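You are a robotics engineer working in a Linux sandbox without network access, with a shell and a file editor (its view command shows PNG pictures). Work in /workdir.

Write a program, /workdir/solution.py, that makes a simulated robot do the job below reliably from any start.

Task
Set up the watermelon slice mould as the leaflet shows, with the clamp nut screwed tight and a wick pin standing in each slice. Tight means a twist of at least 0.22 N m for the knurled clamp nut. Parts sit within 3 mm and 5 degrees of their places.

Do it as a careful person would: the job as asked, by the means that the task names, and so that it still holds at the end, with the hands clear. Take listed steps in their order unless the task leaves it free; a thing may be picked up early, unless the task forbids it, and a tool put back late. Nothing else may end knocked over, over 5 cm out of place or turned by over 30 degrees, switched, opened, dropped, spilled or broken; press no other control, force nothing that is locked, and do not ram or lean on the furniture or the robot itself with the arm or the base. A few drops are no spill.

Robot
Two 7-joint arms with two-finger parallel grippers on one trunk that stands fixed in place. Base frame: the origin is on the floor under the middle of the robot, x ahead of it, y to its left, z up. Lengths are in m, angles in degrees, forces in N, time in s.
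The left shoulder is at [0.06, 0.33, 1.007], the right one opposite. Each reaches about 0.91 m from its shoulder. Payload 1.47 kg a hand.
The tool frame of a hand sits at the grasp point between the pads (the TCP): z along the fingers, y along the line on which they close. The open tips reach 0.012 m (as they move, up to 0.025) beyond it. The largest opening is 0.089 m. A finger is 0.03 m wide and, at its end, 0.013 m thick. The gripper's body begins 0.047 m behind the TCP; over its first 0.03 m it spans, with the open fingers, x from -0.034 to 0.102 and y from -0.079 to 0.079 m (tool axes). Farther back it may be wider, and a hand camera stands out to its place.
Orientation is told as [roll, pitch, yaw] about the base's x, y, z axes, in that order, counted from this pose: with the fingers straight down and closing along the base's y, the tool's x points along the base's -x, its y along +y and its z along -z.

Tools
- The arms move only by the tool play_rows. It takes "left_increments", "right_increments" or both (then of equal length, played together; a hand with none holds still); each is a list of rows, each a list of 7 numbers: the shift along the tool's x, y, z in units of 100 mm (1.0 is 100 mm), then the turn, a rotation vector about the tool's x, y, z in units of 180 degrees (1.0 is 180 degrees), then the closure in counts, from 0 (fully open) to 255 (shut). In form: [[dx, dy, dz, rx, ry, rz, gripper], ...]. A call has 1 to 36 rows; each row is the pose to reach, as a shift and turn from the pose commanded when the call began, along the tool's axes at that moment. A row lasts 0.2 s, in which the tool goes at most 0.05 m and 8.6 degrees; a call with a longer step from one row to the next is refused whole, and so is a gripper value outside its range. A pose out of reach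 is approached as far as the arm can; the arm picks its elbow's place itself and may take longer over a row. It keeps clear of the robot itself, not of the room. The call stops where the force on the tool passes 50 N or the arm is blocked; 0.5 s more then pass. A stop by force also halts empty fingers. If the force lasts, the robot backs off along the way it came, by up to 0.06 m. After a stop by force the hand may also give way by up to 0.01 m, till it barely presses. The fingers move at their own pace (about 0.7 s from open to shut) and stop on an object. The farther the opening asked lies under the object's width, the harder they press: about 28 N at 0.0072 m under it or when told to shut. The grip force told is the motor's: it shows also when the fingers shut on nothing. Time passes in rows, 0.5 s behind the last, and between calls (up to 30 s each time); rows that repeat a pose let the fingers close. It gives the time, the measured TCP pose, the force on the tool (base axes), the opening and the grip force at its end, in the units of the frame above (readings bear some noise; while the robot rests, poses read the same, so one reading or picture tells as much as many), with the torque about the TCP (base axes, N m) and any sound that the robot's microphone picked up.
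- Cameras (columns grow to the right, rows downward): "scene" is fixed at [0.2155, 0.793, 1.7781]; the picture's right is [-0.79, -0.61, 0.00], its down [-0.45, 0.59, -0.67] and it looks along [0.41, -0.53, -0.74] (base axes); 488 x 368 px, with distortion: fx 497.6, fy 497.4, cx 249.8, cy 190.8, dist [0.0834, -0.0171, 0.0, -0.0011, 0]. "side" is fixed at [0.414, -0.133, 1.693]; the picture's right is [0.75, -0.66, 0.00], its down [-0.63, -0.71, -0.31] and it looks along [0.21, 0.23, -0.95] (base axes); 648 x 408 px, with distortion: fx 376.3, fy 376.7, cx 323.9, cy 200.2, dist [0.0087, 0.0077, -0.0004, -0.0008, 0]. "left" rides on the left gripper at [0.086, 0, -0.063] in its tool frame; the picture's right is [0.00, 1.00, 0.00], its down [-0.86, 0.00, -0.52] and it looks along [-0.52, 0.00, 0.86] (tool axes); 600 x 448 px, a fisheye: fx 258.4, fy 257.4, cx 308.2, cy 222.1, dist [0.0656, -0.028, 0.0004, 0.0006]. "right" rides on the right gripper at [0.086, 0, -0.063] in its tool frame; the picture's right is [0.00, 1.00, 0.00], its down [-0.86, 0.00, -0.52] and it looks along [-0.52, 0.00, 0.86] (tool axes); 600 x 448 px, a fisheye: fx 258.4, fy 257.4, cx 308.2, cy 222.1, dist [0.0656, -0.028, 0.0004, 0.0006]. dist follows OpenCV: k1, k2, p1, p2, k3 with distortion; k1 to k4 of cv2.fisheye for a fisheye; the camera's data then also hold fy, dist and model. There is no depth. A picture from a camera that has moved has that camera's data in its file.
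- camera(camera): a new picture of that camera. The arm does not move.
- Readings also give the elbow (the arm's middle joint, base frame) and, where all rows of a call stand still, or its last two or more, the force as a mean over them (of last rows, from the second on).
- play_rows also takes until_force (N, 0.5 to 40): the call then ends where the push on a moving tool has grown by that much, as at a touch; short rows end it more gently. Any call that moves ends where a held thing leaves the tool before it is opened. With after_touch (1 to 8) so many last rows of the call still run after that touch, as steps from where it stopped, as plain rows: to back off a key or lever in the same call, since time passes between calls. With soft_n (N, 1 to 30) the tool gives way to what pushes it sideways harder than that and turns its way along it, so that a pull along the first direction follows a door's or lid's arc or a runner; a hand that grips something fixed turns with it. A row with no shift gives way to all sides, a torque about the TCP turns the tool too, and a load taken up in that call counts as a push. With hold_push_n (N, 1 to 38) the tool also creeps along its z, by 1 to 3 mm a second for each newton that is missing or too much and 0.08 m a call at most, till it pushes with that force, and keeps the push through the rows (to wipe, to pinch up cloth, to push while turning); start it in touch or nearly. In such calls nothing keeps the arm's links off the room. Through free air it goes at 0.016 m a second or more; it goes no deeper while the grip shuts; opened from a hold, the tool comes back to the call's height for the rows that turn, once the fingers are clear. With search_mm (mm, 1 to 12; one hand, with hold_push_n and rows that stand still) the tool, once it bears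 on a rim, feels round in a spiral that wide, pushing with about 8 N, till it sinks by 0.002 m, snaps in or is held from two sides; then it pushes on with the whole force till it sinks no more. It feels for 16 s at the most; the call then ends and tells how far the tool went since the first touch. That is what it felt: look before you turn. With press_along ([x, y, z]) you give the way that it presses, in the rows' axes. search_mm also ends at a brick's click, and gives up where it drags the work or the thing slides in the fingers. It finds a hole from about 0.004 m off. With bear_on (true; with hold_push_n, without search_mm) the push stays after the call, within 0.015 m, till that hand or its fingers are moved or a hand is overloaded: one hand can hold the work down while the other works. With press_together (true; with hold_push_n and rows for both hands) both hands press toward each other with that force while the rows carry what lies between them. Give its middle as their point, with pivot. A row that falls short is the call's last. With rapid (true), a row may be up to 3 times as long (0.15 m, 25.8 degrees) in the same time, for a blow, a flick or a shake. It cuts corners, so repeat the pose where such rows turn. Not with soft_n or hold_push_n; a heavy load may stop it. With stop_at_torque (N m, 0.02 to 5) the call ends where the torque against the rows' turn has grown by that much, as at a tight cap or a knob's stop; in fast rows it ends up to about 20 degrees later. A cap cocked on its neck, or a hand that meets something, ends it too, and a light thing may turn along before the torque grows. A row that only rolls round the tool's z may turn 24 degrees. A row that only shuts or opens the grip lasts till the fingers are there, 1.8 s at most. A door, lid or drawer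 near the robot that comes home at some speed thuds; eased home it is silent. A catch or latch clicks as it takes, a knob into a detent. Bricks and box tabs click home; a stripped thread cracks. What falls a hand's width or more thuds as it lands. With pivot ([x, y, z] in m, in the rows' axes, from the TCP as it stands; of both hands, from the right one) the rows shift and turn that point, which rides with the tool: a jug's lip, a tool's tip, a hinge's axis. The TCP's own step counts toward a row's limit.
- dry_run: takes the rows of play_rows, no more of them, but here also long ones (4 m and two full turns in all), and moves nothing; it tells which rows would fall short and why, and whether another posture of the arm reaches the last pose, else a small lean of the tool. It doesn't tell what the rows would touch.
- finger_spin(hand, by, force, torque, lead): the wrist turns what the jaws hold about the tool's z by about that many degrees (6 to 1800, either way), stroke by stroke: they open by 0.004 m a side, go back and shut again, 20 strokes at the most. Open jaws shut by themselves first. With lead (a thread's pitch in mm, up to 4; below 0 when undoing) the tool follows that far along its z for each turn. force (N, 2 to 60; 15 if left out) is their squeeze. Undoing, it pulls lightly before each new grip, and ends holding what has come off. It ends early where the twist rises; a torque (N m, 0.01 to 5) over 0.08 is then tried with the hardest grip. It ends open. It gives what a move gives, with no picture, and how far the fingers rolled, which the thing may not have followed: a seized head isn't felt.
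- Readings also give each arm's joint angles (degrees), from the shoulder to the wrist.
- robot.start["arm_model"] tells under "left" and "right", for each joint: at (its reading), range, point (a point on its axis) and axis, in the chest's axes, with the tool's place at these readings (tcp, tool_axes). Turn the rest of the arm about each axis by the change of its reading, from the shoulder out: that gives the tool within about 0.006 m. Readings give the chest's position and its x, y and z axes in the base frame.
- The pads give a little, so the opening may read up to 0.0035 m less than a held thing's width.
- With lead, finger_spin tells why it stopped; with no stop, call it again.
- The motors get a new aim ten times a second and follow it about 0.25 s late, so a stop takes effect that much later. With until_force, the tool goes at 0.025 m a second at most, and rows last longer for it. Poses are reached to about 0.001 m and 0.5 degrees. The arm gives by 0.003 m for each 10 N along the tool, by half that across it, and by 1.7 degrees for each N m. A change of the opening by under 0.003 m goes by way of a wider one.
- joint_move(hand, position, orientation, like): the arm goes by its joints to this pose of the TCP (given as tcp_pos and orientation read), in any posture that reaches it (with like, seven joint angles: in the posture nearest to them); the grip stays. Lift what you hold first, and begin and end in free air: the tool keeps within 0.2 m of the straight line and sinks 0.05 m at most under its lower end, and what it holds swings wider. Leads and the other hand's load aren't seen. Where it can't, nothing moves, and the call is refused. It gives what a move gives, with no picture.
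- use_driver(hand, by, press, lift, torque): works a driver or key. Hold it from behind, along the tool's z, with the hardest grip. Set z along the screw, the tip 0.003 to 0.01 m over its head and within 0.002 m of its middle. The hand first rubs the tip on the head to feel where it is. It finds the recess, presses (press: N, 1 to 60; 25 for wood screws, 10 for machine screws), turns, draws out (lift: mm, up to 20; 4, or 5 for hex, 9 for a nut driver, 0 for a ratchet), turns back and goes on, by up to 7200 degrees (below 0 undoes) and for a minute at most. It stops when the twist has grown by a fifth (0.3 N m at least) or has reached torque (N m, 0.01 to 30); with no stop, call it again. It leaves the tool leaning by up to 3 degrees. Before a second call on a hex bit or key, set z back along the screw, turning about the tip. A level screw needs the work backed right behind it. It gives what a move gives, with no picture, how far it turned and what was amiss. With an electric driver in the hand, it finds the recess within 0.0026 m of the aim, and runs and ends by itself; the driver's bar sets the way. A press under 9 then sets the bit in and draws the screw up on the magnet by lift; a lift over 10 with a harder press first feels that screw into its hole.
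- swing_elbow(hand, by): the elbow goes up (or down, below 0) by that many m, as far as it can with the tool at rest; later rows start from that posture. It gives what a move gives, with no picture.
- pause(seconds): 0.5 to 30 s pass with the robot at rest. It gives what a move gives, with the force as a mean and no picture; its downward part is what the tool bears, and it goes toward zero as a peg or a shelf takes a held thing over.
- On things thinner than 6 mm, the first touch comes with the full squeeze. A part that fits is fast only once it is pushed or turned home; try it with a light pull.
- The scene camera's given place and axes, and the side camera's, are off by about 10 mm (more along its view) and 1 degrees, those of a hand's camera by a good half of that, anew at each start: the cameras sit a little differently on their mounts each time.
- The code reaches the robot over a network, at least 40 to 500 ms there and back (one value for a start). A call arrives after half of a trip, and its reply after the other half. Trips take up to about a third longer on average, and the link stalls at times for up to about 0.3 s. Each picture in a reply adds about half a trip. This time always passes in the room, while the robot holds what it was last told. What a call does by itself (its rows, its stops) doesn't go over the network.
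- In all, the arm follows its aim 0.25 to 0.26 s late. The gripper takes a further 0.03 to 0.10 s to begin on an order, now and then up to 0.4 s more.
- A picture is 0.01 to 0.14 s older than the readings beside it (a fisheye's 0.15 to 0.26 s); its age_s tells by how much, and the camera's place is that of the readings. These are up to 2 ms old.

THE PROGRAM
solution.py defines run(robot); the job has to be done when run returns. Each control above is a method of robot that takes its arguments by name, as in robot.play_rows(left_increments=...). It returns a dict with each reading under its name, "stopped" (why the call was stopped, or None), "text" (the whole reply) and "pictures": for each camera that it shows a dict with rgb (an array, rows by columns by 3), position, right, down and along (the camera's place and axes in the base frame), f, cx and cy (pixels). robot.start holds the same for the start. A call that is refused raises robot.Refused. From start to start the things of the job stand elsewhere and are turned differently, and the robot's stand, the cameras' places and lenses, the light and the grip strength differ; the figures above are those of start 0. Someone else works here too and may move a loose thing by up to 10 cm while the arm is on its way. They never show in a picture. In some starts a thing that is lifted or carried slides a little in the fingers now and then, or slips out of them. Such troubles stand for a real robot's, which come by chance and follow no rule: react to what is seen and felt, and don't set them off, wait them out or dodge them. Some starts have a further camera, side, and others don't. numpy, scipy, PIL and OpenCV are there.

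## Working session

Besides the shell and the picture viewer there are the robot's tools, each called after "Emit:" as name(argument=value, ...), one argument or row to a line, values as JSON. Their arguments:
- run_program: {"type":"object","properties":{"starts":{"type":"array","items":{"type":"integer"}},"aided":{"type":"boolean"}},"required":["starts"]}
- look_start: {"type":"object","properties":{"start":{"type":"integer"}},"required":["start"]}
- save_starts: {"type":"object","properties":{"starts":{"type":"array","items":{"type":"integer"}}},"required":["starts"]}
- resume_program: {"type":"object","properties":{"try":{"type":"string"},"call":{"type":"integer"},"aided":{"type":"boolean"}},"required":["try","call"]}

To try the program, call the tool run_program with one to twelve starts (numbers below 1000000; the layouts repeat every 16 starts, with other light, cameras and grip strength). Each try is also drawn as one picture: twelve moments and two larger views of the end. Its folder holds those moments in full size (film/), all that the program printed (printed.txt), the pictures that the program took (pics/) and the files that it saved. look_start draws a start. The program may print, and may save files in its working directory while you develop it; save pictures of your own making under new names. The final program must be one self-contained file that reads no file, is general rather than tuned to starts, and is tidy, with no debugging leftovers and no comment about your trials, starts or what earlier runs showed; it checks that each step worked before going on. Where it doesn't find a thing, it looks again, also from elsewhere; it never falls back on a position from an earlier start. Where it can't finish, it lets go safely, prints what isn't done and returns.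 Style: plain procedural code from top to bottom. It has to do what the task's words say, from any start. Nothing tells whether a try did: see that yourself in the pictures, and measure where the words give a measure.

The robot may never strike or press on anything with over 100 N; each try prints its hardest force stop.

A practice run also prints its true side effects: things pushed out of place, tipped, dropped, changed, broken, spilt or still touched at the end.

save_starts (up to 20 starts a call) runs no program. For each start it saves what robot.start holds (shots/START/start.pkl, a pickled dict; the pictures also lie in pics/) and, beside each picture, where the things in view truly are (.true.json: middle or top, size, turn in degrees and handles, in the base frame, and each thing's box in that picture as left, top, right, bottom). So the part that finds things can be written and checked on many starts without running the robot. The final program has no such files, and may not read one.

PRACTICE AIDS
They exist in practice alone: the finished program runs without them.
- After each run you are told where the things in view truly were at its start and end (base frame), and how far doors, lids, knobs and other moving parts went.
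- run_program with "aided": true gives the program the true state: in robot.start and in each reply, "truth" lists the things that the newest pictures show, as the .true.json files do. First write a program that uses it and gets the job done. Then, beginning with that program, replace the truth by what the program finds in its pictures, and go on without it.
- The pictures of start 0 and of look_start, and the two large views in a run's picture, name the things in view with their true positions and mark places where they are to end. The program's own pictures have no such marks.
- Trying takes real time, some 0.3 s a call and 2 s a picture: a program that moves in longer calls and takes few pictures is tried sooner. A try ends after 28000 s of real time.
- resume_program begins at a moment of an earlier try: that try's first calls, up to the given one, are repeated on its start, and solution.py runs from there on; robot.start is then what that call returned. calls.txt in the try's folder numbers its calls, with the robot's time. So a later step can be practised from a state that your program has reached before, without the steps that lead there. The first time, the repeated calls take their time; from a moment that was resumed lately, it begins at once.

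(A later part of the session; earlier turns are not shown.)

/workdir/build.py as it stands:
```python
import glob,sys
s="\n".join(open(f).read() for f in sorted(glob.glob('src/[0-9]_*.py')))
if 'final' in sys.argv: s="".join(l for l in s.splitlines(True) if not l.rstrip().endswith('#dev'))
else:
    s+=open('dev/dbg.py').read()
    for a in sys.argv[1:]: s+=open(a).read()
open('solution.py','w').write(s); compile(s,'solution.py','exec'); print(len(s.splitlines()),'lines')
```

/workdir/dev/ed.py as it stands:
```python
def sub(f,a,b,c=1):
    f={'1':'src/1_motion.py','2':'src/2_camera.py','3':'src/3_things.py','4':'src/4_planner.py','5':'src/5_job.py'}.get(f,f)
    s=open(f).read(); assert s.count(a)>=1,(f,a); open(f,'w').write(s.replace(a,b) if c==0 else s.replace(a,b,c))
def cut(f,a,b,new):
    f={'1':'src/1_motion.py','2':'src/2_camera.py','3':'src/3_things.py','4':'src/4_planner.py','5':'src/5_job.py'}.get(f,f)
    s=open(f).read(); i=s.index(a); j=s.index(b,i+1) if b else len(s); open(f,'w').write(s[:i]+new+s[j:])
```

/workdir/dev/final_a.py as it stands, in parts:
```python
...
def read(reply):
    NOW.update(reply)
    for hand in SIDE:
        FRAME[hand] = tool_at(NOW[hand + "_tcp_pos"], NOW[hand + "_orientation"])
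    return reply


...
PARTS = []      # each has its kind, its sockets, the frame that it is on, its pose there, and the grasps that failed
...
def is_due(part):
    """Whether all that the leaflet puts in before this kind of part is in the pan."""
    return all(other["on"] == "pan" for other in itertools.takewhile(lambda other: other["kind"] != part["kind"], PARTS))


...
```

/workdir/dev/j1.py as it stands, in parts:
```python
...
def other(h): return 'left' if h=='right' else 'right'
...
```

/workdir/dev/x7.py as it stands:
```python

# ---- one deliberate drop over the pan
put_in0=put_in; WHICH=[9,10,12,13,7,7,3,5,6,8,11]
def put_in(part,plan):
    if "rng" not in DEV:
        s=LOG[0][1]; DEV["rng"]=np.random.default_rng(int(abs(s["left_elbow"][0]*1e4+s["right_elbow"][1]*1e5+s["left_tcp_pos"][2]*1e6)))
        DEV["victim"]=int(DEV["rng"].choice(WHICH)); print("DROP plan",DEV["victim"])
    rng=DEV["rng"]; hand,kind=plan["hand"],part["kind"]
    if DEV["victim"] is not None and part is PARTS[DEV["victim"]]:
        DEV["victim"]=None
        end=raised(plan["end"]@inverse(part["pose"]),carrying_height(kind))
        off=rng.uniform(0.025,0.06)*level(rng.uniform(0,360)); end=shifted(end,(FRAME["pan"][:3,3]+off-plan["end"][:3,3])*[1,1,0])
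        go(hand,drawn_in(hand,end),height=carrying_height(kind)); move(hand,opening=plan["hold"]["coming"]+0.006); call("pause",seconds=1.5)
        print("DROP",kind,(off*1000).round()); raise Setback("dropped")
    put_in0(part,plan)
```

```bash
cd /workdir; cat > /tmp/e3.py <<'EOF'
exec(open('dev/ed.py').read())
sub('5','''    return all(other["on"] == "pan" for other in itertools.takewhile(lambda other: other["kind"] != part["kind"], PARTS))
''','''    earlier = itertools.takewhile(lambda other: other["kind"] != part["kind"], PARTS)
    return all(other["on"] == "pan" for other in earlier)
''')
EOF
python3 /tmp/e3.py; python3 build.py final; awk 'length>120' solution.py | wc -l; cp solution.py dev/final_a.py; cp src/*.py src_bak6/
```

```text
1700 lines
0
```

Emit:
run_program(
  starts=[700,701,702,703,704,705,706,707,708,709,710,711],
)

```text
start 700: the program ran to its end; ended at 709 s after 332 calls; force stops 0; side effects: none; picture: runs/036_start700/film.png
truly, at the start (base frame, m): grooved mould core middle [0.778, -0.062, 0.755], turned -126.0 degrees; mould divider middle [0.655, 0.385, 0.763], turned 0.0 degrees; mould divider middle [0.655, 0.349, 0.763], turned 0.0 degrees; mould divider middle [0.655, 0.313, 0.763], turned 0.0 degrees; mould divider middle [0.655, 0.277, 0.763], turned 0.0 degrees; mould divider middle [0.655, 0.241, 0.763], turned 0.0 degrees; mould divider middle [0.655, 0.205, 0.763], turned 0.0 degrees; wick pin middle [0.584, -0.081, 0.769], turned 0.0 degrees; wick pin middle [0.586, -0.136, 0.769], turned 0.0 degrees; wick pin middle [0.585, -0.189, 0.769], turned 0.0 degrees; wick pin middle [0.645, -0.079, 0.769], turned 0.0 degrees; wick pin middle [0.645, -0.134, 0.769], turned 0.0 degrees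; wick pin middle [0.644, -0.19, 0.769], turned 0.0 degrees; knurled clamp nut middle [0.535, -0.186, 0.758], turned 25.0 degrees; slice mould pan middle [0.635, 0.08, 0.768], turned -90.0 degrees; mould board middle [0.685, 0.08, 0.743], turned -90.0 degrees
truly, at the end (base frame, m): grooved mould core middle [0.634, 0.078, 0.77], turned -152.0 degrees; mould divider middle [0.597, 0.1, 0.778], turned -32.0 degrees; mould divider middle [0.597, 0.058, 0.778], turned 28.0 degrees; mould divider middle [0.635, 0.121, 0.778], turned -92.0 degrees; mould divider middle [0.671, 0.099, 0.778], turned 29.0 degrees; mould divider middle [0.67, 0.056, 0.778], turned -32.0 degrees; mould divider middle [0.633, 0.036, 0.778], turned -92.0 degrees; wick pin middle [0.609, 0.121, 0.774], turned 13.0 degrees; wick pin middle [0.585, 0.079, 0.774], turned 13.0 degrees; wick pin middle [0.607, 0.037, 0.774], turned 13.0 degrees; wick pin middle [0.658, 0.121, 0.774], turned 58.0 degrees; wick pin middle [0.68, 0.077, 0.774], turned 13.0 degrees; wick pin middle [0.656, 0.038, 0.774], turned 74.0 degrees; knurled clamp nut middle [0.634, 0.079, 0.805], turned 57.0 degrees
The nut is tightened with 0.34 N m.
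The mould is set up.

start 701: the program ran to its end; ended at 814 s after 342 calls; force stops 0; side effects: none; picture: runs/036_start701/film.png
truly, at the start (base frame, m): grooved mould core middle [0.578, 0.256, 0.755], turned 106.0 degrees; mould divider middle [0.655, 0.435, 0.763], turned 0.0 degrees; mould divider middle [0.655, 0.399, 0.763], turned 0.0 degrees; mould divider middle [0.655, 0.363, 0.763], turned 0.0 degrees; mould divider middle [0.655, 0.327, 0.763], turned 0.0 degrees; mould divider middle [0.655, 0.291, 0.763], turned 0.0 degrees; mould divider middle [0.655, 0.255, 0.763], turned 0.0 degrees; wick pin middle [0.584, -0.031, 0.769], turned 0.0 degrees; wick pin middle [0.586, -0.086, 0.769], turned 0.0 degrees; wick pin middle [0.585, -0.139, 0.769], turned 0.0 degrees; wick pin middle [0.645, -0.029, 0.769], turned 0.0 degrees; wick pin middle [0.645, -0.084, 0.769], turned 0.0 degrees; wick pin middle [0.644, -0.14, 0.769], turned 0.0 degrees; knurled clamp nut middle [0.784, -0.084, 0.758], turned -10.0 degrees; slice mould pan middle [0.635, 0.13, 0.768], turned -90.0 degrees
truly, at the end (base frame, m): grooved mould core middle [0.635, 0.13, 0.77], turned 91.0 degrees; mould divider middle [0.598, 0.152, 0.778], turned -30.0 degrees; mould divider middle [0.598, 0.108, 0.778], turned 30.0 degrees; mould divider middle [0.634, 0.173, 0.778], turned -90.0 degrees; mould divider middle [0.671, 0.152, 0.778], turned 30.0 degrees; mould divider middle [0.671, 0.11, 0.778], turned -30.0 degrees; mould divider middle [0.635, 0.088, 0.778], turned -90.0 degrees; wick pin middle [0.609, 0.172, 0.774], turned -18.0 degrees; wick pin middle [0.585, 0.13, 0.774], turned 0.0 degrees; wick pin middle [0.609, 0.088, 0.774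], turned 14.0 degrees; wick pin middle [0.658, 0.173, 0.774], turned 60.0 degrees; wick pin middle [0.681, 0.131, 0.774], turned 14.0 degrees; wick pin middle [0.659, 0.088, 0.774], turned 75.0 degrees; knurled clamp nut middle [0.634, 0.13, 0.805], turned 28.0 degrees
The nut is tightened with 0.36 N m.
The mould is set up.

start 702: the program ran to its end; ended at 812 s after 352 calls; force stops 0; side effects: none; picture: runs/036_start702/film.png
truly, at the start (base frame, m): grooved mould core middle [0.725, 0.426, 0.755], turned 88.0 degrees; mould divider middle [0.655, 0.435, 0.763], turned 0.0 degrees; mould divider middle [0.655, 0.399, 0.763], turned 0.0 degrees; mould divider middle [0.655, 0.363, 0.763], turned 0.0 degrees; mould divider middle [0.655, 0.327, 0.763], turned 0.0 degrees; mould divider middle [0.655, 0.291, 0.763], turned 0.0 degrees; mould divider middle [0.655, 0.255, 0.763], turned 0.0 degrees; wick pin middle [0.584, -0.031, 0.769], turned 0.0 degrees; wick pin middle [0.586, -0.086, 0.769], turned 0.0 degrees; wick pin middle [0.585, -0.139, 0.769], turned 0.0 degrees; wick pin middle [0.645, -0.029, 0.769], turned 0.0 degrees; wick pin middle [0.645, -0.084, 0.769], turned 0.0 degrees; wick pin middle [0.644, -0.14, 0.769], turned 0.0 degrees; knurled clamp nut middle [0.695, -0.138, 0.758], turned 170.0 degrees; slice mould pan middle [0.635, 0.13, 0.768], turned -90.0 degrees; mould board middle [0.685, 0.13, 0.743], turned -90.0 degrees
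truly, at the end (base frame, m): grooved mould core middle [0.635, 0.13, 0.77], turned 30.0 degrees; mould divider middle [0.599, 0.151, 0.778], turned -30.0 degrees; mould divider middle [0.598, 0.108, 0.778], turned 29.0 degrees; mould divider middle [0.636, 0.172, 0.778], turned -90.0 degrees; mould divider middle [0.672, 0.151, 0.778], turned 30.0 degrees; mould divider middle [0.672, 0.109, 0.778], turned -30.0 degrees; mould divider middle [0.635, 0.087, 0.778], turned -90.0 degrees; wick pin middle [0.61, 0.172, 0.774], turned 0.0 degrees; wick pin middle [0.586, 0.129, 0.774], turned 0.0 degrees; wick pin middle [0.61, 0.088, 0.774], turned 15.0 degrees; wick pin middle [0.659, 0.17, 0.774], turned 61.0 degrees; wick pin middle [0.684, 0.13, 0.774], turned 14.0 degrees; wick pin middle [0.658, 0.089, 0.774], turned 75.0 degrees; knurled clamp nut middle [0.635, 0.13, 0.805], turned -160.0 degrees
The nut is tightened with 0.37 N m.
The mould is set up.

start 703: the program ran to its end; ended at 940 s after 410 calls; force stops 0; side effects: none; picture: runs/036_start703/film.png
truly, at the start (base frame, m): grooved mould core middle [0.807, -0.064, 0.755], turned -60.0 degrees; mould divider middle [0.705, 0.435, 0.763], turned 0.0 degrees; mould divider middle [0.705, 0.399, 0.763], turned 0.0 degrees; mould divider middle [0.705, 0.363, 0.763], turned 0.0 degrees; mould divider middle [0.705, 0.327, 0.763], turned 0.0 degrees; mould divider middle [0.705, 0.291, 0.763], turned 0.0 degrees; mould divider middle [0.705, 0.255, 0.763], turned 0.0 degrees; wick pin middle [0.634, -0.031, 0.769], turned 0.0 degrees; wick pin middle [0.636, -0.086, 0.769], turned 0.0 degrees; wick pin middle [0.635, -0.139, 0.769], turned 0.0 degrees; wick pin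 middle [0.695, -0.029, 0.769], turned 0.0 degrees; wick pin middle [0.695, -0.084, 0.769], turned 0.0 degrees; wick pin middle [0.694, -0.14, 0.769], turned 0.0 degrees; knurled clamp nut middle [0.686, -0.192, 0.758], turned -117.0 degrees
truly, at the end (base frame, m): grooved mould core middle [0.683, 0.13, 0.77], turned -31.0 degrees; mould divider middle [0.646, 0.152, 0.778], turned -30.0 degrees; mould divider middle [0.646, 0.11, 0.778], turned 29.0 degrees; mould divider middle [0.683, 0.174, 0.778], turned -90.0 degrees; mould divider middle [0.72, 0.152, 0.778], turned 30.0 degrees; mould divider middle [0.719, 0.109, 0.778], turned -30.0 degrees; mould divider middle [0.682, 0.088, 0.778], turned -91.0 degrees; wick pin middle [0.659, 0.171, 0.774], turned -1.0 degrees; wick pin middle [0.633, 0.13, 0.774], turned 0.0 degrees; wick pin middle [0.659, 0.09, 0.774], turned 14.0 degrees; wick pin middle [0.706, 0.173, 0.774], turned -60.0 degrees; wick pin middle [0.731, 0.129, 0.774], turned 14.0 degrees; wick pin middle [0.705, 0.089, 0.774], turned 45.0 degrees; knurled clamp nut middle [0.682, 0.131, 0.805], turned -130.0 degrees
Trying again: stopped in row 8 (right hand): the held thing left the tool; the commanded pose is now the measured one
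The nut is tightened with 0.37 N m.
The mould is set up.

start 704: the program ran to its end; ended at 741 s after 346 calls; force stops 0; side effects: none; picture: runs/036_start704/film.png
truly, at the start (base frame, m): grooved mould core middle [0.609, 0.356, 0.755], turned 53.0 degrees; mould divider middle [0.705, 0.385, 0.763], turned 0.0 degrees; mould divider middle [0.705, 0.349, 0.763], turned 0.0 degrees; mould divider middle [0.705, 0.313, 0.763], turned 0.0 degrees; mould divider middle [0.705, 0.277, 0.763], turned 0.0 degrees; mould divider middle [0.705, 0.241, 0.763], turned 0.0 degrees; mould divider middle [0.705, 0.205, 0.763], turned 0.0 degrees; wick pin middle [0.634, -0.081, 0.769], turned 0.0 degrees; wick pin middle [0.636, -0.136, 0.769], turned 0.0 degrees; wick pin middle [0.635, -0.189, 0.769], turned 0.0 degrees; wick pin middle [0.695, -0.079, 0.769], turned 0.0 degrees; wick pin middle [0.695, -0.134, 0.769], turned 0.0 degrees; wick pin middle [0.694, -0.19, 0.769], turned 0.0 degrees; knurled clamp nut middle [0.842, -0.103, 0.758], turned 138.0 degrees; slice mould pan middle [0.685, 0.08, 0.768], turned -90.0 degrees
truly, at the end (base frame, m): grooved mould core middle [0.685, 0.078, 0.77], turned 29.0 degrees; mould divider middle [0.649, 0.1, 0.778], turned -31.0 degrees; mould divider middle [0.648, 0.058, 0.778], turned 29.0 degrees; mould divider middle [0.686, 0.121, 0.778], turned -91.0 degrees; mould divider middle [0.723, 0.099, 0.778], turned 30.0 degrees; mould divider middle [0.722, 0.057, 0.778], turned -30.0 degrees; mould divider middle [0.685, 0.036, 0.778], turned -91.0 degrees; wick pin middle [0.661, 0.122, 0.774], turned -1.0 degrees; wick pin middle [0.636, 0.08, 0.774], turned 14.0 degrees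; wick pin middle [0.659, 0.038, 0.774], turned 14.0 degrees; wick pin middle [0.71, 0.119, 0.774], turned -61.0 degrees; wick pin middle [0.732, 0.078, 0.774], turned 14.0 degrees; wick pin middle [0.708, 0.035, 0.774], turned 75.0 degrees; knurled clamp nut middle [0.685, 0.079, 0.805], turned 169.0 degrees
The nut is tightened with 0.36 N m.
The mould is set up.

start 705: the program ran to its end; ended at 720 s after 335 calls; force stops 0; side effects: none; picture: runs/036_start705/film.png
truly, at the start (base frame, m): grooved mould core middle [0.64, 0.418, 0.746], turned -90.0 degrees; mould divider middle [0.655, 0.335, 0.763], turned 0.0 degrees; mould divider middle [0.655, 0.299, 0.763], turned 0.0 degrees; mould divider middle [0.655, 0.263, 0.763], turned 0.0 degrees; mould divider middle [0.655, 0.227, 0.763], turned 0.0 degrees; mould divider middle [0.655, 0.191, 0.763], turned 0.0 degrees; mould divider middle [0.655, 0.155, 0.763], turned 0.0 degrees; wick pin middle [0.584, -0.131, 0.769], turned 0.0 degrees; wick pin middle [0.586, -0.186, 0.769], turned 0.0 degrees; wick pin middle [0.585, -0.239, 0.769], turned 0.0 degrees; wick pin middle [0.645, -0.129, 0.769], turned 0.0 degrees; wick pin middle [0.645, -0.184, 0.769], turned 0.0 degrees; wick pin middle [0.644, -0.24, 0.769], turned 0.0 degrees; knurled clamp nut middle [0.539, -0.13, 0.758], turned -13.0 degrees; slice mould pan middle [0.635, 0.03, 0.768], turned -90.0 degrees; mould board middle [0.685, 0.03, 0.743], turned -90.0 degrees
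truly, at the end (base frame, m): grooved mould core middle [0.636, 0.029, 0.77], turned 148.0 degrees; mould divider middle [0.6, 0.051, 0.778], turned -31.0 degrees; mould divider middle [0.599, 0.008, 0.778], turned 29.0 degrees; mould divider middle [0.637, 0.073, 0.778], turned -90.0 degrees; mould divider middle [0.673, 0.05, 0.778], turned 30.0 degrees; mould divider middle [0.672, 0.008, 0.778], turned -31.0 degrees; mould divider middle [0.636, -0.013, 0.778], turned -90.0 degrees; wick pin middle [0.611, 0.073, 0.774], turned 14.0 degrees; wick pin middle [0.587, 0.03, 0.774], turned 14.0 degrees; wick pin middle [0.61, -0.012, 0.774], turned 14.0 degrees; wick pin middle [0.659, 0.07, 0.774], turned 15.0 degrees; wick pin middle [0.682, 0.028, 0.774], turned 14.0 degrees; wick pin middle [0.66, -0.013, 0.774], turned 74.0 degrees; knurled clamp nut middle [0.636, 0.03, 0.805], turned 17.0 degrees
The nut is tightened with 0.38 N m.
The mould is set up.

start 706: the program ran to its end; ended at 977 s after 384 calls; force stops 0; side effects: none; picture: runs/036_start706/film.png
truly, at the start (base frame, m): grooved mould core middle [0.673, 0.364, 0.747], turned 0.0 degrees; mould divider middle [0.705, 0.285, 0.763], turned 0.0 degrees; mould divider middle [0.705, 0.249, 0.763], turned 0.0 degrees; mould divider middle [0.705, 0.213, 0.763], turned 0.0 degrees; mould divider middle [0.705, 0.177, 0.763], turned 0.0 degrees; mould divider middle [0.705, 0.141, 0.763], turned 0.0 degrees; mould divider middle [0.705, 0.105, 0.763], turned 0.0 degrees; wick pin middle [0.634, -0.181, 0.769], turned 0.0 degrees; wick pin middle [0.636, -0.236, 0.769], turned 0.0 degrees; wick pin middle [0.635, -0.289, 0.769], turned 0.0 degrees; wick pin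 middle [0.695, -0.179, 0.769], turned 0.0 degrees; wick pin middle [0.695, -0.234, 0.769], turned 0.0 degrees; wick pin middle [0.694, -0.29, 0.769], turned 0.0 degrees; knurled clamp nut middle [0.853, 0.194, 0.758], turned 31.0 degrees; door middle [0.0, -0.672, 0.999], turned to 0.0 degrees (shut 0.0, open 100.0)
truly, at the end (base frame, m): grooved mould core middle [0.685, -0.021, 0.77], turned -90.0 degrees; mould divider middle [0.648, 0.0, 0.778], turned -30.0 degrees; mould divider middle [0.648, -0.042, 0.778], turned 29.0 degrees; mould divider middle [0.685, 0.021, 0.778], turned -90.0 degrees; mould divider middle [0.722, 0.0, 0.778], turned 30.0 degrees; mould divider middle [0.722, -0.043, 0.778], turned -30.0 degrees; mould divider middle [0.685, -0.064, 0.778], turned -91.0 degrees; wick pin middle [0.661, 0.019, 0.774], turned -45.0 degrees; wick pin middle [0.635, -0.022, 0.774], turned 14.0 degrees; wick pin middle [0.659, -0.063, 0.774], turned 30.0 degrees; wick pin middle [0.708, 0.02, 0.774], turned 14.0 degrees; wick pin middle [0.733, -0.02, 0.774], turned 14.0 degrees; wick pin middle [0.707, -0.063, 0.774], turned -30.0 degrees; knurled clamp nut middle [0.685, -0.021, 0.805], turned 31.0 degrees
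truly, parts that move: door turns from 0 (shut) to 100 (open) degrees: 0 at the start, 0 to 0 on the way, 0 at the end
Trying again: the core is not where it was
The nut is tightened with 0.36 N m.
The mould is set up.

start 707: the program ran to its end; ended at 835 s after 345 calls; force stops 0; side effects: none; picture: runs/036_start707/film.png
truly, at the start (base frame, m): grooved mould core middle [0.551, 0.327, 0.755], turned 95.0 degrees; mould divider middle [0.655, 0.385, 0.763], turned 0.0 degrees; mould divider middle [0.655, 0.349, 0.763], turned 0.0 degrees; mould divider middle [0.655, 0.313, 0.763], turned 0.0 degrees; mould divider middle [0.655, 0.277, 0.763], turned 0.0 degrees; mould divider middle [0.655, 0.241, 0.763], turned 0.0 degrees; mould divider middle [0.655, 0.205, 0.763], turned 0.0 degrees; wick pin middle [0.584, -0.081, 0.769], turned 0.0 degrees; wick pin middle [0.586, -0.136, 0.769], turned 0.0 degrees; wick pin middle [0.585, -0.189, 0.769], turned 0.0 degrees; wick pin middle [0.645, -0.079, 0.769], turned 0.0 degrees; wick pin middle [0.645, -0.134, 0.769], turned 0.0 degrees; wick pin middle [0.644, -0.19, 0.769], turned 0.0 degrees; knurled clamp nut middle [0.808, 0.281, 0.758], turned -6.0 degrees; slice mould pan middle [0.635, 0.08, 0.768], turned -90.0 degrees; mould board middle [0.685, 0.08, 0.743], turned -90.0 degrees
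truly, at the end (base frame, m): grooved mould core middle [0.635, 0.08, 0.77], turned 90.0 degrees; mould divider middle [0.598, 0.101, 0.778], turned -30.0 degrees; mould divider middle [0.598, 0.059, 0.778], turned 29.0 degrees; mould divider middle [0.635, 0.122, 0.778], turned -91.0 degrees; mould divider middle [0.672, 0.101, 0.778], turned 30.0 degrees; mould divider middle [0.672, 0.058, 0.778], turned -31.0 degrees; mould divider middle [0.635, 0.037, 0.778], turned -91.0 degrees; wick pin middle [0.61, 0.122, 0.774], turned 14.0 degrees; wick pin middle [0.586, 0.079, 0.774], turned 13.0 degrees; wick pin middle [0.611, 0.039, 0.774], turned 11.0 degrees; wick pin middle [0.659, 0.123, 0.774], turned 59.0 degrees; wick pin middle [0.684, 0.08, 0.774], turned 14.0 degrees; wick pin middle [0.658, 0.037, 0.774], turned 74.0 degrees; knurled clamp nut middle [0.635, 0.08, 0.805], turned -17.0 degrees
The nut is tightened with 0.35 N m.
The mould is set up.

start 708: the program ran to its end; ended at 954 s after 380 calls; force stops 0; side effects: none; picture: runs/036_start708/film.png
truly, at the start (base frame, m): grooved mould core middle [0.722, 0.264, 0.755], turned -125.0 degrees; mould divider middle [0.655, 0.385, 0.763], turned 0.0 degrees; mould divider middle [0.655, 0.349, 0.763], turned 0.0 degrees; mould divider middle [0.655, 0.313, 0.763], turned 0.0 degrees; mould divider middle [0.655, 0.277, 0.763], turned 0.0 degrees; mould divider middle [0.655, 0.241, 0.763], turned 0.0 degrees; mould divider middle [0.655, 0.205, 0.763], turned 0.0 degrees; wick pin middle [0.584, -0.081, 0.769], turned 0.0 degrees; wick pin middle [0.586, -0.136, 0.769], turned 0.0 degrees; wick pin middle [0.585, -0.189, 0.769], turned 0.0 degrees; wick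 pin middle [0.645, -0.079, 0.769], turned 0.0 degrees; wick pin middle [0.645, -0.134, 0.769], turned 0.0 degrees; wick pin middle [0.644, -0.19, 0.769], turned 0.0 degrees; knurled clamp nut middle [0.836, 0.206, 0.758], turned -82.0 degrees; slice mould pan middle [0.635, 0.08, 0.768], turned -90.0 degrees
truly, at the end (base frame, m): grooved mould core middle [0.636, 0.079, 0.77], turned -151.0 degrees; mould divider middle [0.599, 0.101, 0.778], turned -30.0 degrees; mould divider middle [0.598, 0.058, 0.778], turned 30.0 degrees; mould divider middle [0.636, 0.121, 0.778], turned -90.0 degrees; mould divider middle [0.673, 0.1, 0.778], turned 30.0 degrees; mould divider middle [0.672, 0.058, 0.778], turned -30.0 degrees; mould divider middle [0.636, 0.037, 0.778], turned -90.0 degrees; wick pin middle [0.612, 0.122, 0.774], turned 14.0 degrees; wick pin middle [0.586, 0.079, 0.774], turned 15.0 degrees; wick pin middle [0.613, 0.037, 0.774], turned 15.0 degrees; wick pin middle [0.659, 0.12, 0.774], turned 59.0 degrees; wick pin middle [0.683, 0.078, 0.774], turned 14.0 degrees; wick pin middle [0.661, 0.039, 0.774], turned 75.0 degrees; knurled clamp nut middle [0.636, 0.079, 0.805], turned -116.0 degrees
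Trying again: the core is not where it was
The nut is tightened with 0.35 N m.
The mould is set up.

start 709: the program ran to its end; ended at 753 s after 336 calls; force stops 0; side effects: none; picture: runs/036_start709/film.png
truly, at the start (base frame, m): grooved mould core middle [0.798, 0.27, 0.755], turned 30.0 degrees; mould divider middle [0.655, 0.335, 0.763], turned 0.0 degrees; mould divider middle [0.655, 0.299, 0.763], turned 0.0 degrees; mould divider middle [0.655, 0.263, 0.763], turned 0.0 degrees; mould divider middle [0.655, 0.227, 0.763], turned 0.0 degrees; mould divider middle [0.655, 0.191, 0.763], turned 0.0 degrees; mould divider middle [0.655, 0.155, 0.763], turned 0.0 degrees; wick pin middle [0.584, -0.131, 0.769], turned 0.0 degrees; wick pin middle [0.586, -0.186, 0.769], turned 0.0 degrees; wick pin middle [0.585, -0.239, 0.769], turned 0.0 degrees; wick pin middle [0.645, -0.129, 0.769], turned 0.0 degrees; wick pin middle [0.645, -0.184, 0.769], turned 0.0 degrees; wick pin middle [0.644, -0.24, 0.769], turned 0.0 degrees; knurled clamp nut middle [0.561, 0.151, 0.758], turned 170.0 degrees; slice mould pan middle [0.635, 0.03, 0.768], turned -90.0 degrees; mould board middle [0.685, 0.03, 0.743], turned -90.0 degrees
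truly, at the end (base frame, m): grooved mould core middle [0.636, 0.03, 0.77], turned 30.0 degrees; mould divider middle [0.598, 0.052, 0.778], turned -30.0 degrees; mould divider middle [0.599, 0.009, 0.778], turned 30.0 degrees; mould divider middle [0.636, 0.072, 0.778], turned -90.0 degrees; mould divider middle [0.673, 0.051, 0.778], turned 30.0 degrees; mould divider middle [0.672, 0.008, 0.778], turned -30.0 degrees; mould divider middle [0.636, -0.013, 0.778], turned -90.0 degrees; wick pin middle [0.61, 0.072, 0.774], turned 15.0 degrees; wick pin middle [0.586, 0.029, 0.774], turned 15.0 degrees; wick pin middle [0.61, -0.012, 0.774], turned 15.0 degrees; wick pin middle [0.659, 0.071, 0.774], turned 15.0 degrees; wick pin middle [0.682, 0.029, 0.774], turned 14.0 degrees; wick pin middle [0.659, -0.011, 0.774], turned 75.0 degrees; knurled clamp nut middle [0.635, 0.03, 0.805], turned 176.0 degrees
The nut is tightened with 0.34 N m.
The mould is set up.

start 710: the program ran to its end; ended at 1014 s after 412 calls; force stops 0; side effects: none; picture: runs/036_start710/film.png
truly, at the start (base frame, m): grooved mould core middle [0.799, 0.214, 0.755], turned 121.0 degrees; mould divider middle [0.655, 0.335, 0.763], turned 0.0 degrees; mould divider middle [0.655, 0.299, 0.763], turned 0.0 degrees; mould divider middle [0.655, 0.263, 0.763], turned 0.0 degrees; mould divider middle [0.655, 0.227, 0.763], turned 0.0 degrees; mould divider middle [0.655, 0.191, 0.763], turned 0.0 degrees; mould divider middle [0.655, 0.155, 0.763], turned 0.0 degrees; wick pin middle [0.584, -0.131, 0.769], turned 0.0 degrees; wick pin middle [0.586, -0.186, 0.769], turned 0.0 degrees; wick pin middle [0.585, -0.239, 0.769], turned 0.0 degrees; wick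 pin middle [0.645, -0.129, 0.769], turned 0.0 degrees; wick pin middle [0.645, -0.184, 0.769], turned 0.0 degrees; wick pin middle [0.644, -0.24, 0.769], turned 0.0 degrees; knurled clamp nut middle [0.733, 0.254, 0.758], turned -106.0 degrees; slice mould pan middle [0.635, 0.03, 0.768], turned -90.0 degrees; mould board middle [0.685, 0.03, 0.743], turned -90.0 degrees
truly, at the end (base frame, m): grooved mould core middle [0.636, 0.03, 0.77], turned 90.0 degrees; mould divider middle [0.599, 0.051, 0.778], turned -30.0 degrees; mould divider middle [0.599, 0.009, 0.778], turned 30.0 degrees; mould divider middle [0.636, 0.073, 0.778], turned -90.0 degrees; mould divider middle [0.672, 0.051, 0.778], turned 30.0 degrees; mould divider middle [0.673, 0.009, 0.778], turned -30.0 degrees; mould divider middle [0.636, -0.012, 0.778], turned -90.0 degrees; wick pin middle [0.61, 0.072, 0.774], turned 15.0 degrees; wick pin middle [0.587, 0.029, 0.774], turned 15.0 degrees; wick pin middle [0.61, -0.012, 0.774], turned 15.0 degrees; wick pin middle [0.658, 0.072, 0.774], turned 14.0 degrees; wick pin middle [0.682, 0.031, 0.774], turned -136.0 degrees; wick pin middle [0.658, -0.01, 0.774], turned 75.0 degrees; knurled clamp nut middle [0.635, 0.03, 0.805], turned -125.0 degrees
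Trying again: the core is not where it was
The nut is tightened with 0.35 N m.
Trying again: the pin does not go in
The mould is set up.

start 711: the program ran to its end; ended at 762 s after 345 calls; force stops 0; side effects: none; picture: runs/036_start711/film.png
truly, at the start (base frame, m): grooved mould core middle [0.582, 0.354, 0.755], turned -149.0 degrees; mould divider middle [0.655, 0.385, 0.763], turned 0.0 degrees; mould divider middle [0.655, 0.349, 0.763], turned 0.0 degrees; mould divider middle [0.655, 0.313, 0.763], turned 0.0 degrees; mould divider middle [0.655, 0.277, 0.763], turned 0.0 degrees; mould divider middle [0.655, 0.241, 0.763], turned 0.0 degrees; mould divider middle [0.655, 0.205, 0.763], turned 0.0 degrees; wick pin middle [0.584, -0.081, 0.769], turned 0.0 degrees; wick pin middle [0.586, -0.136, 0.769], turned 0.0 degrees; wick pin middle [0.585, -0.189, 0.769], turned 0.0 degrees; wick pin middle [0.645, -0.079, 0.769], turned 0.0 degrees; wick pin middle [0.645, -0.134, 0.769], turned 0.0 degrees; wick pin middle [0.644, -0.19, 0.769], turned 0.0 degrees; knurled clamp nut middle [0.731, -0.192, 0.758], turned -143.0 degrees; slice mould pan middle [0.635, 0.08, 0.768], turned -90.0 degrees
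truly, at the end (base frame, m): grooved mould core middle [0.635, 0.08, 0.77], turned 153.0 degrees; mould divider middle [0.598, 0.1, 0.778], turned -31.0 degrees; mould divider middle [0.598, 0.058, 0.778], turned 29.0 degrees; mould divider middle [0.635, 0.122, 0.778], turned -91.0 degrees; mould divider middle [0.672, 0.102, 0.778], turned 29.0 degrees; mould divider middle [0.672, 0.059, 0.778], turned -30.0 degrees; mould divider middle [0.635, 0.038, 0.778], turned -91.0 degrees; wick pin middle [0.61, 0.122, 0.774], turned 14.0 degrees; wick pin middle [0.585, 0.08, 0.774], turned 14.0 degrees; wick pin middle [0.609, 0.039, 0.774], turned 15.0 degrees; wick pin middle [0.658, 0.123, 0.774], turned 60.0 degrees; wick pin middle [0.681, 0.08, 0.774], turned 15.0 degrees; wick pin middle [0.66, 0.039, 0.774], turned 75.0 degrees; knurled clamp nut middle [0.635, 0.08, 0.805], turned -113.0 degrees
The nut is tightened with 0.36 N m.
The mould is set up.
```

```bash
cd /workdir; ls runs/036_start706 runs/036_start706/film; cat runs/036_start706/printed.txt
```

```text
runs/036_start706:
calls.txt
film
film.png
pics
printed.txt
solution.py

runs/036_start706/film:
00_0s.png
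01_28s.png
02_75s.png
03_134s.png
04_174s.png
05_223s.png
06_311s.png
07_387s.png
08_482s.png
09_601s.png
10_834s.png
11_977s.png
Trying again: the core is not where it was
The nut is tightened with 0.36 N m.
The mould is set up.
```

View /workdir/runs/036_start706/film.png

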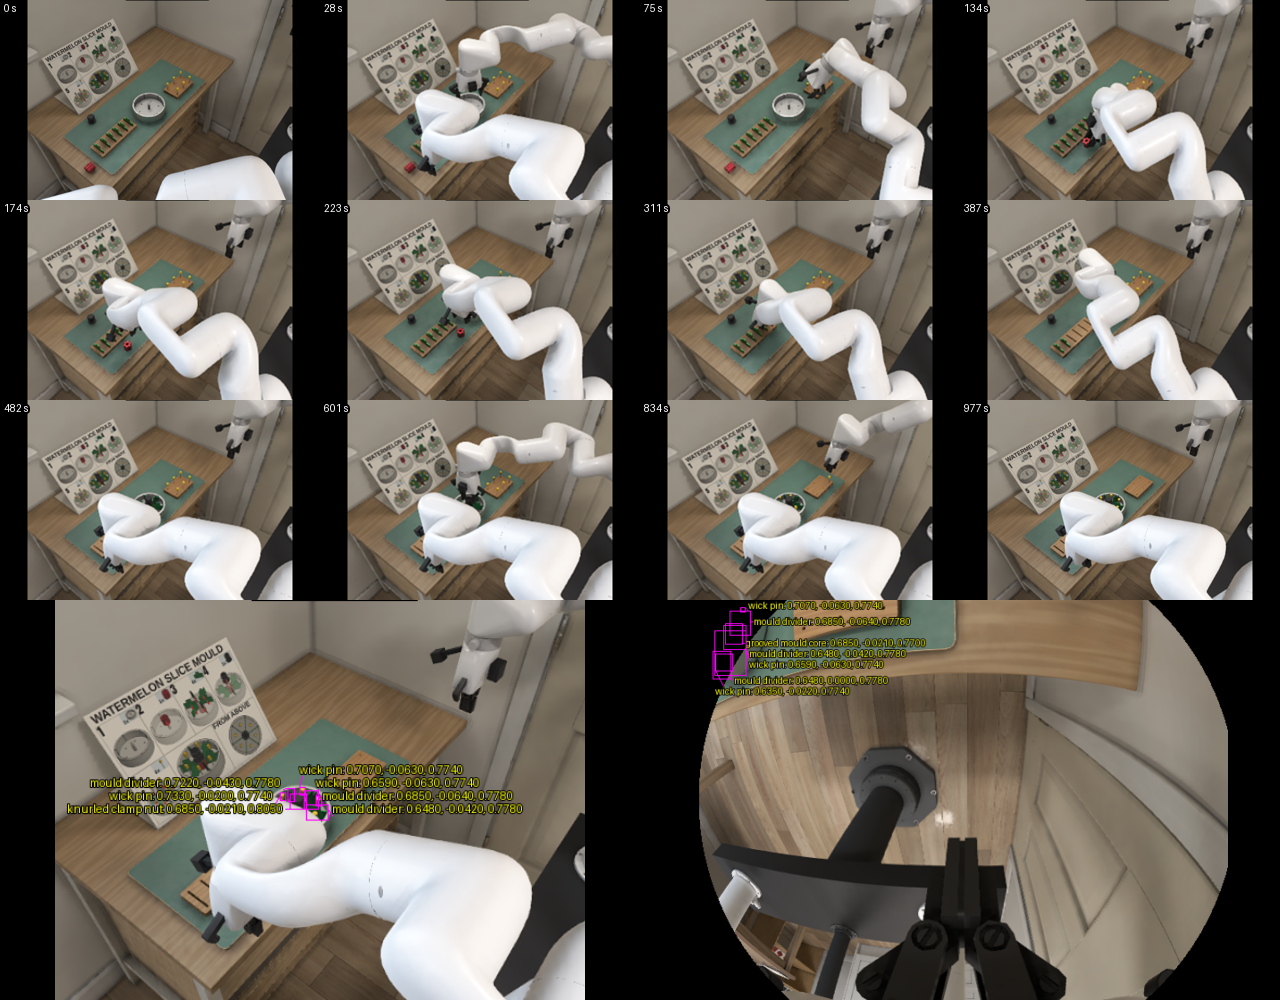

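```bash
cd /workdir; ls runs/036_start706/pics | tail -4; cat > dev/last.py <<'EOF'
import sys,glob,cv2,numpy as np
ims=[]
for d in sorted(glob.glob('runs/%s_start*'%sys.argv[1])):
    f=sorted(glob.glob(d+'/pics/*.png'))[-1]
    im=cv2.imread(f)[30:330,158:458]; im=cv2.resize(im,None,fx=1.3,fy=1.3,interpolation=cv2.INTER_CUBIC)
    cv2.putText(im,d.split('start')[1],(5,20),0,0.7,(0,255,255),2); ims.append(im)
while len(ims)%4: ims.append(ims[0]*0)
cv2.imwrite('v/a.png',np.vstack([np.hstack(ims[i:i+4]) for i in range(0,len(ims),4)]))
EOF
python3 dev/last.py 036
```

```text
425_right.json
425_right.png
429_right.json
429_right.png
```

View /workdir/v/a.png

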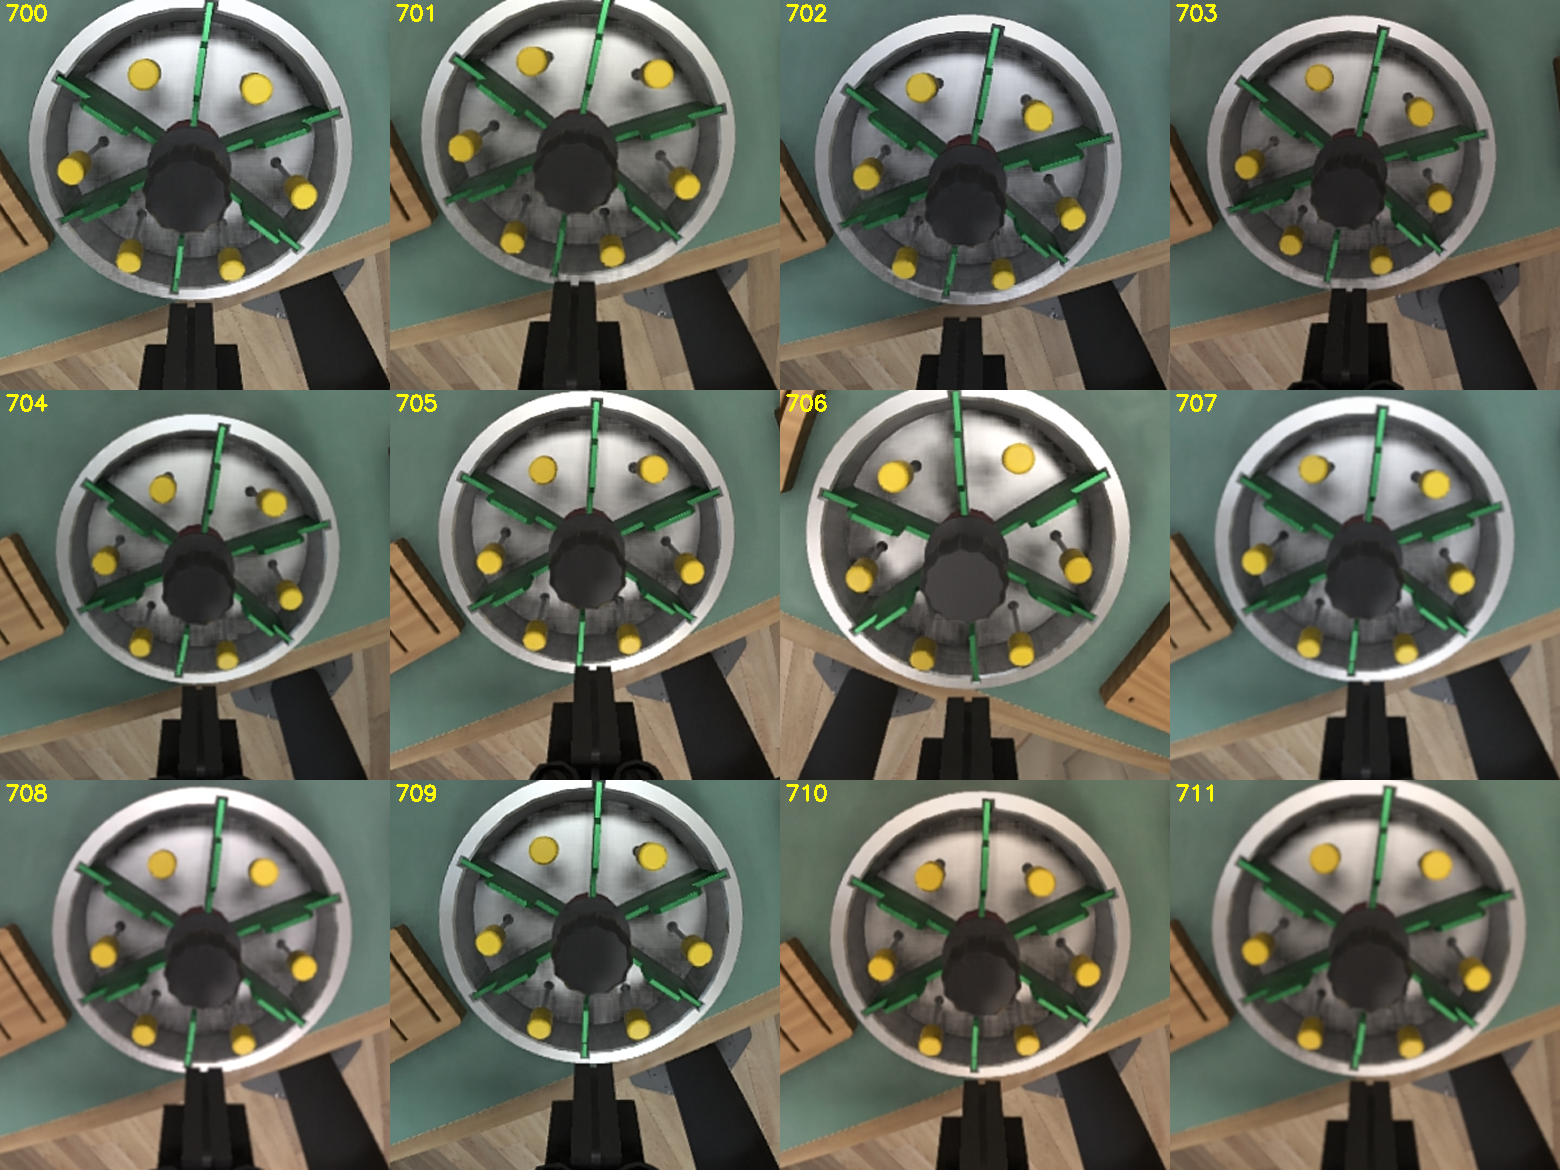

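```bash
cd /workdir; python3 build.py dev/x7.py
```

```text
1824 lines
```

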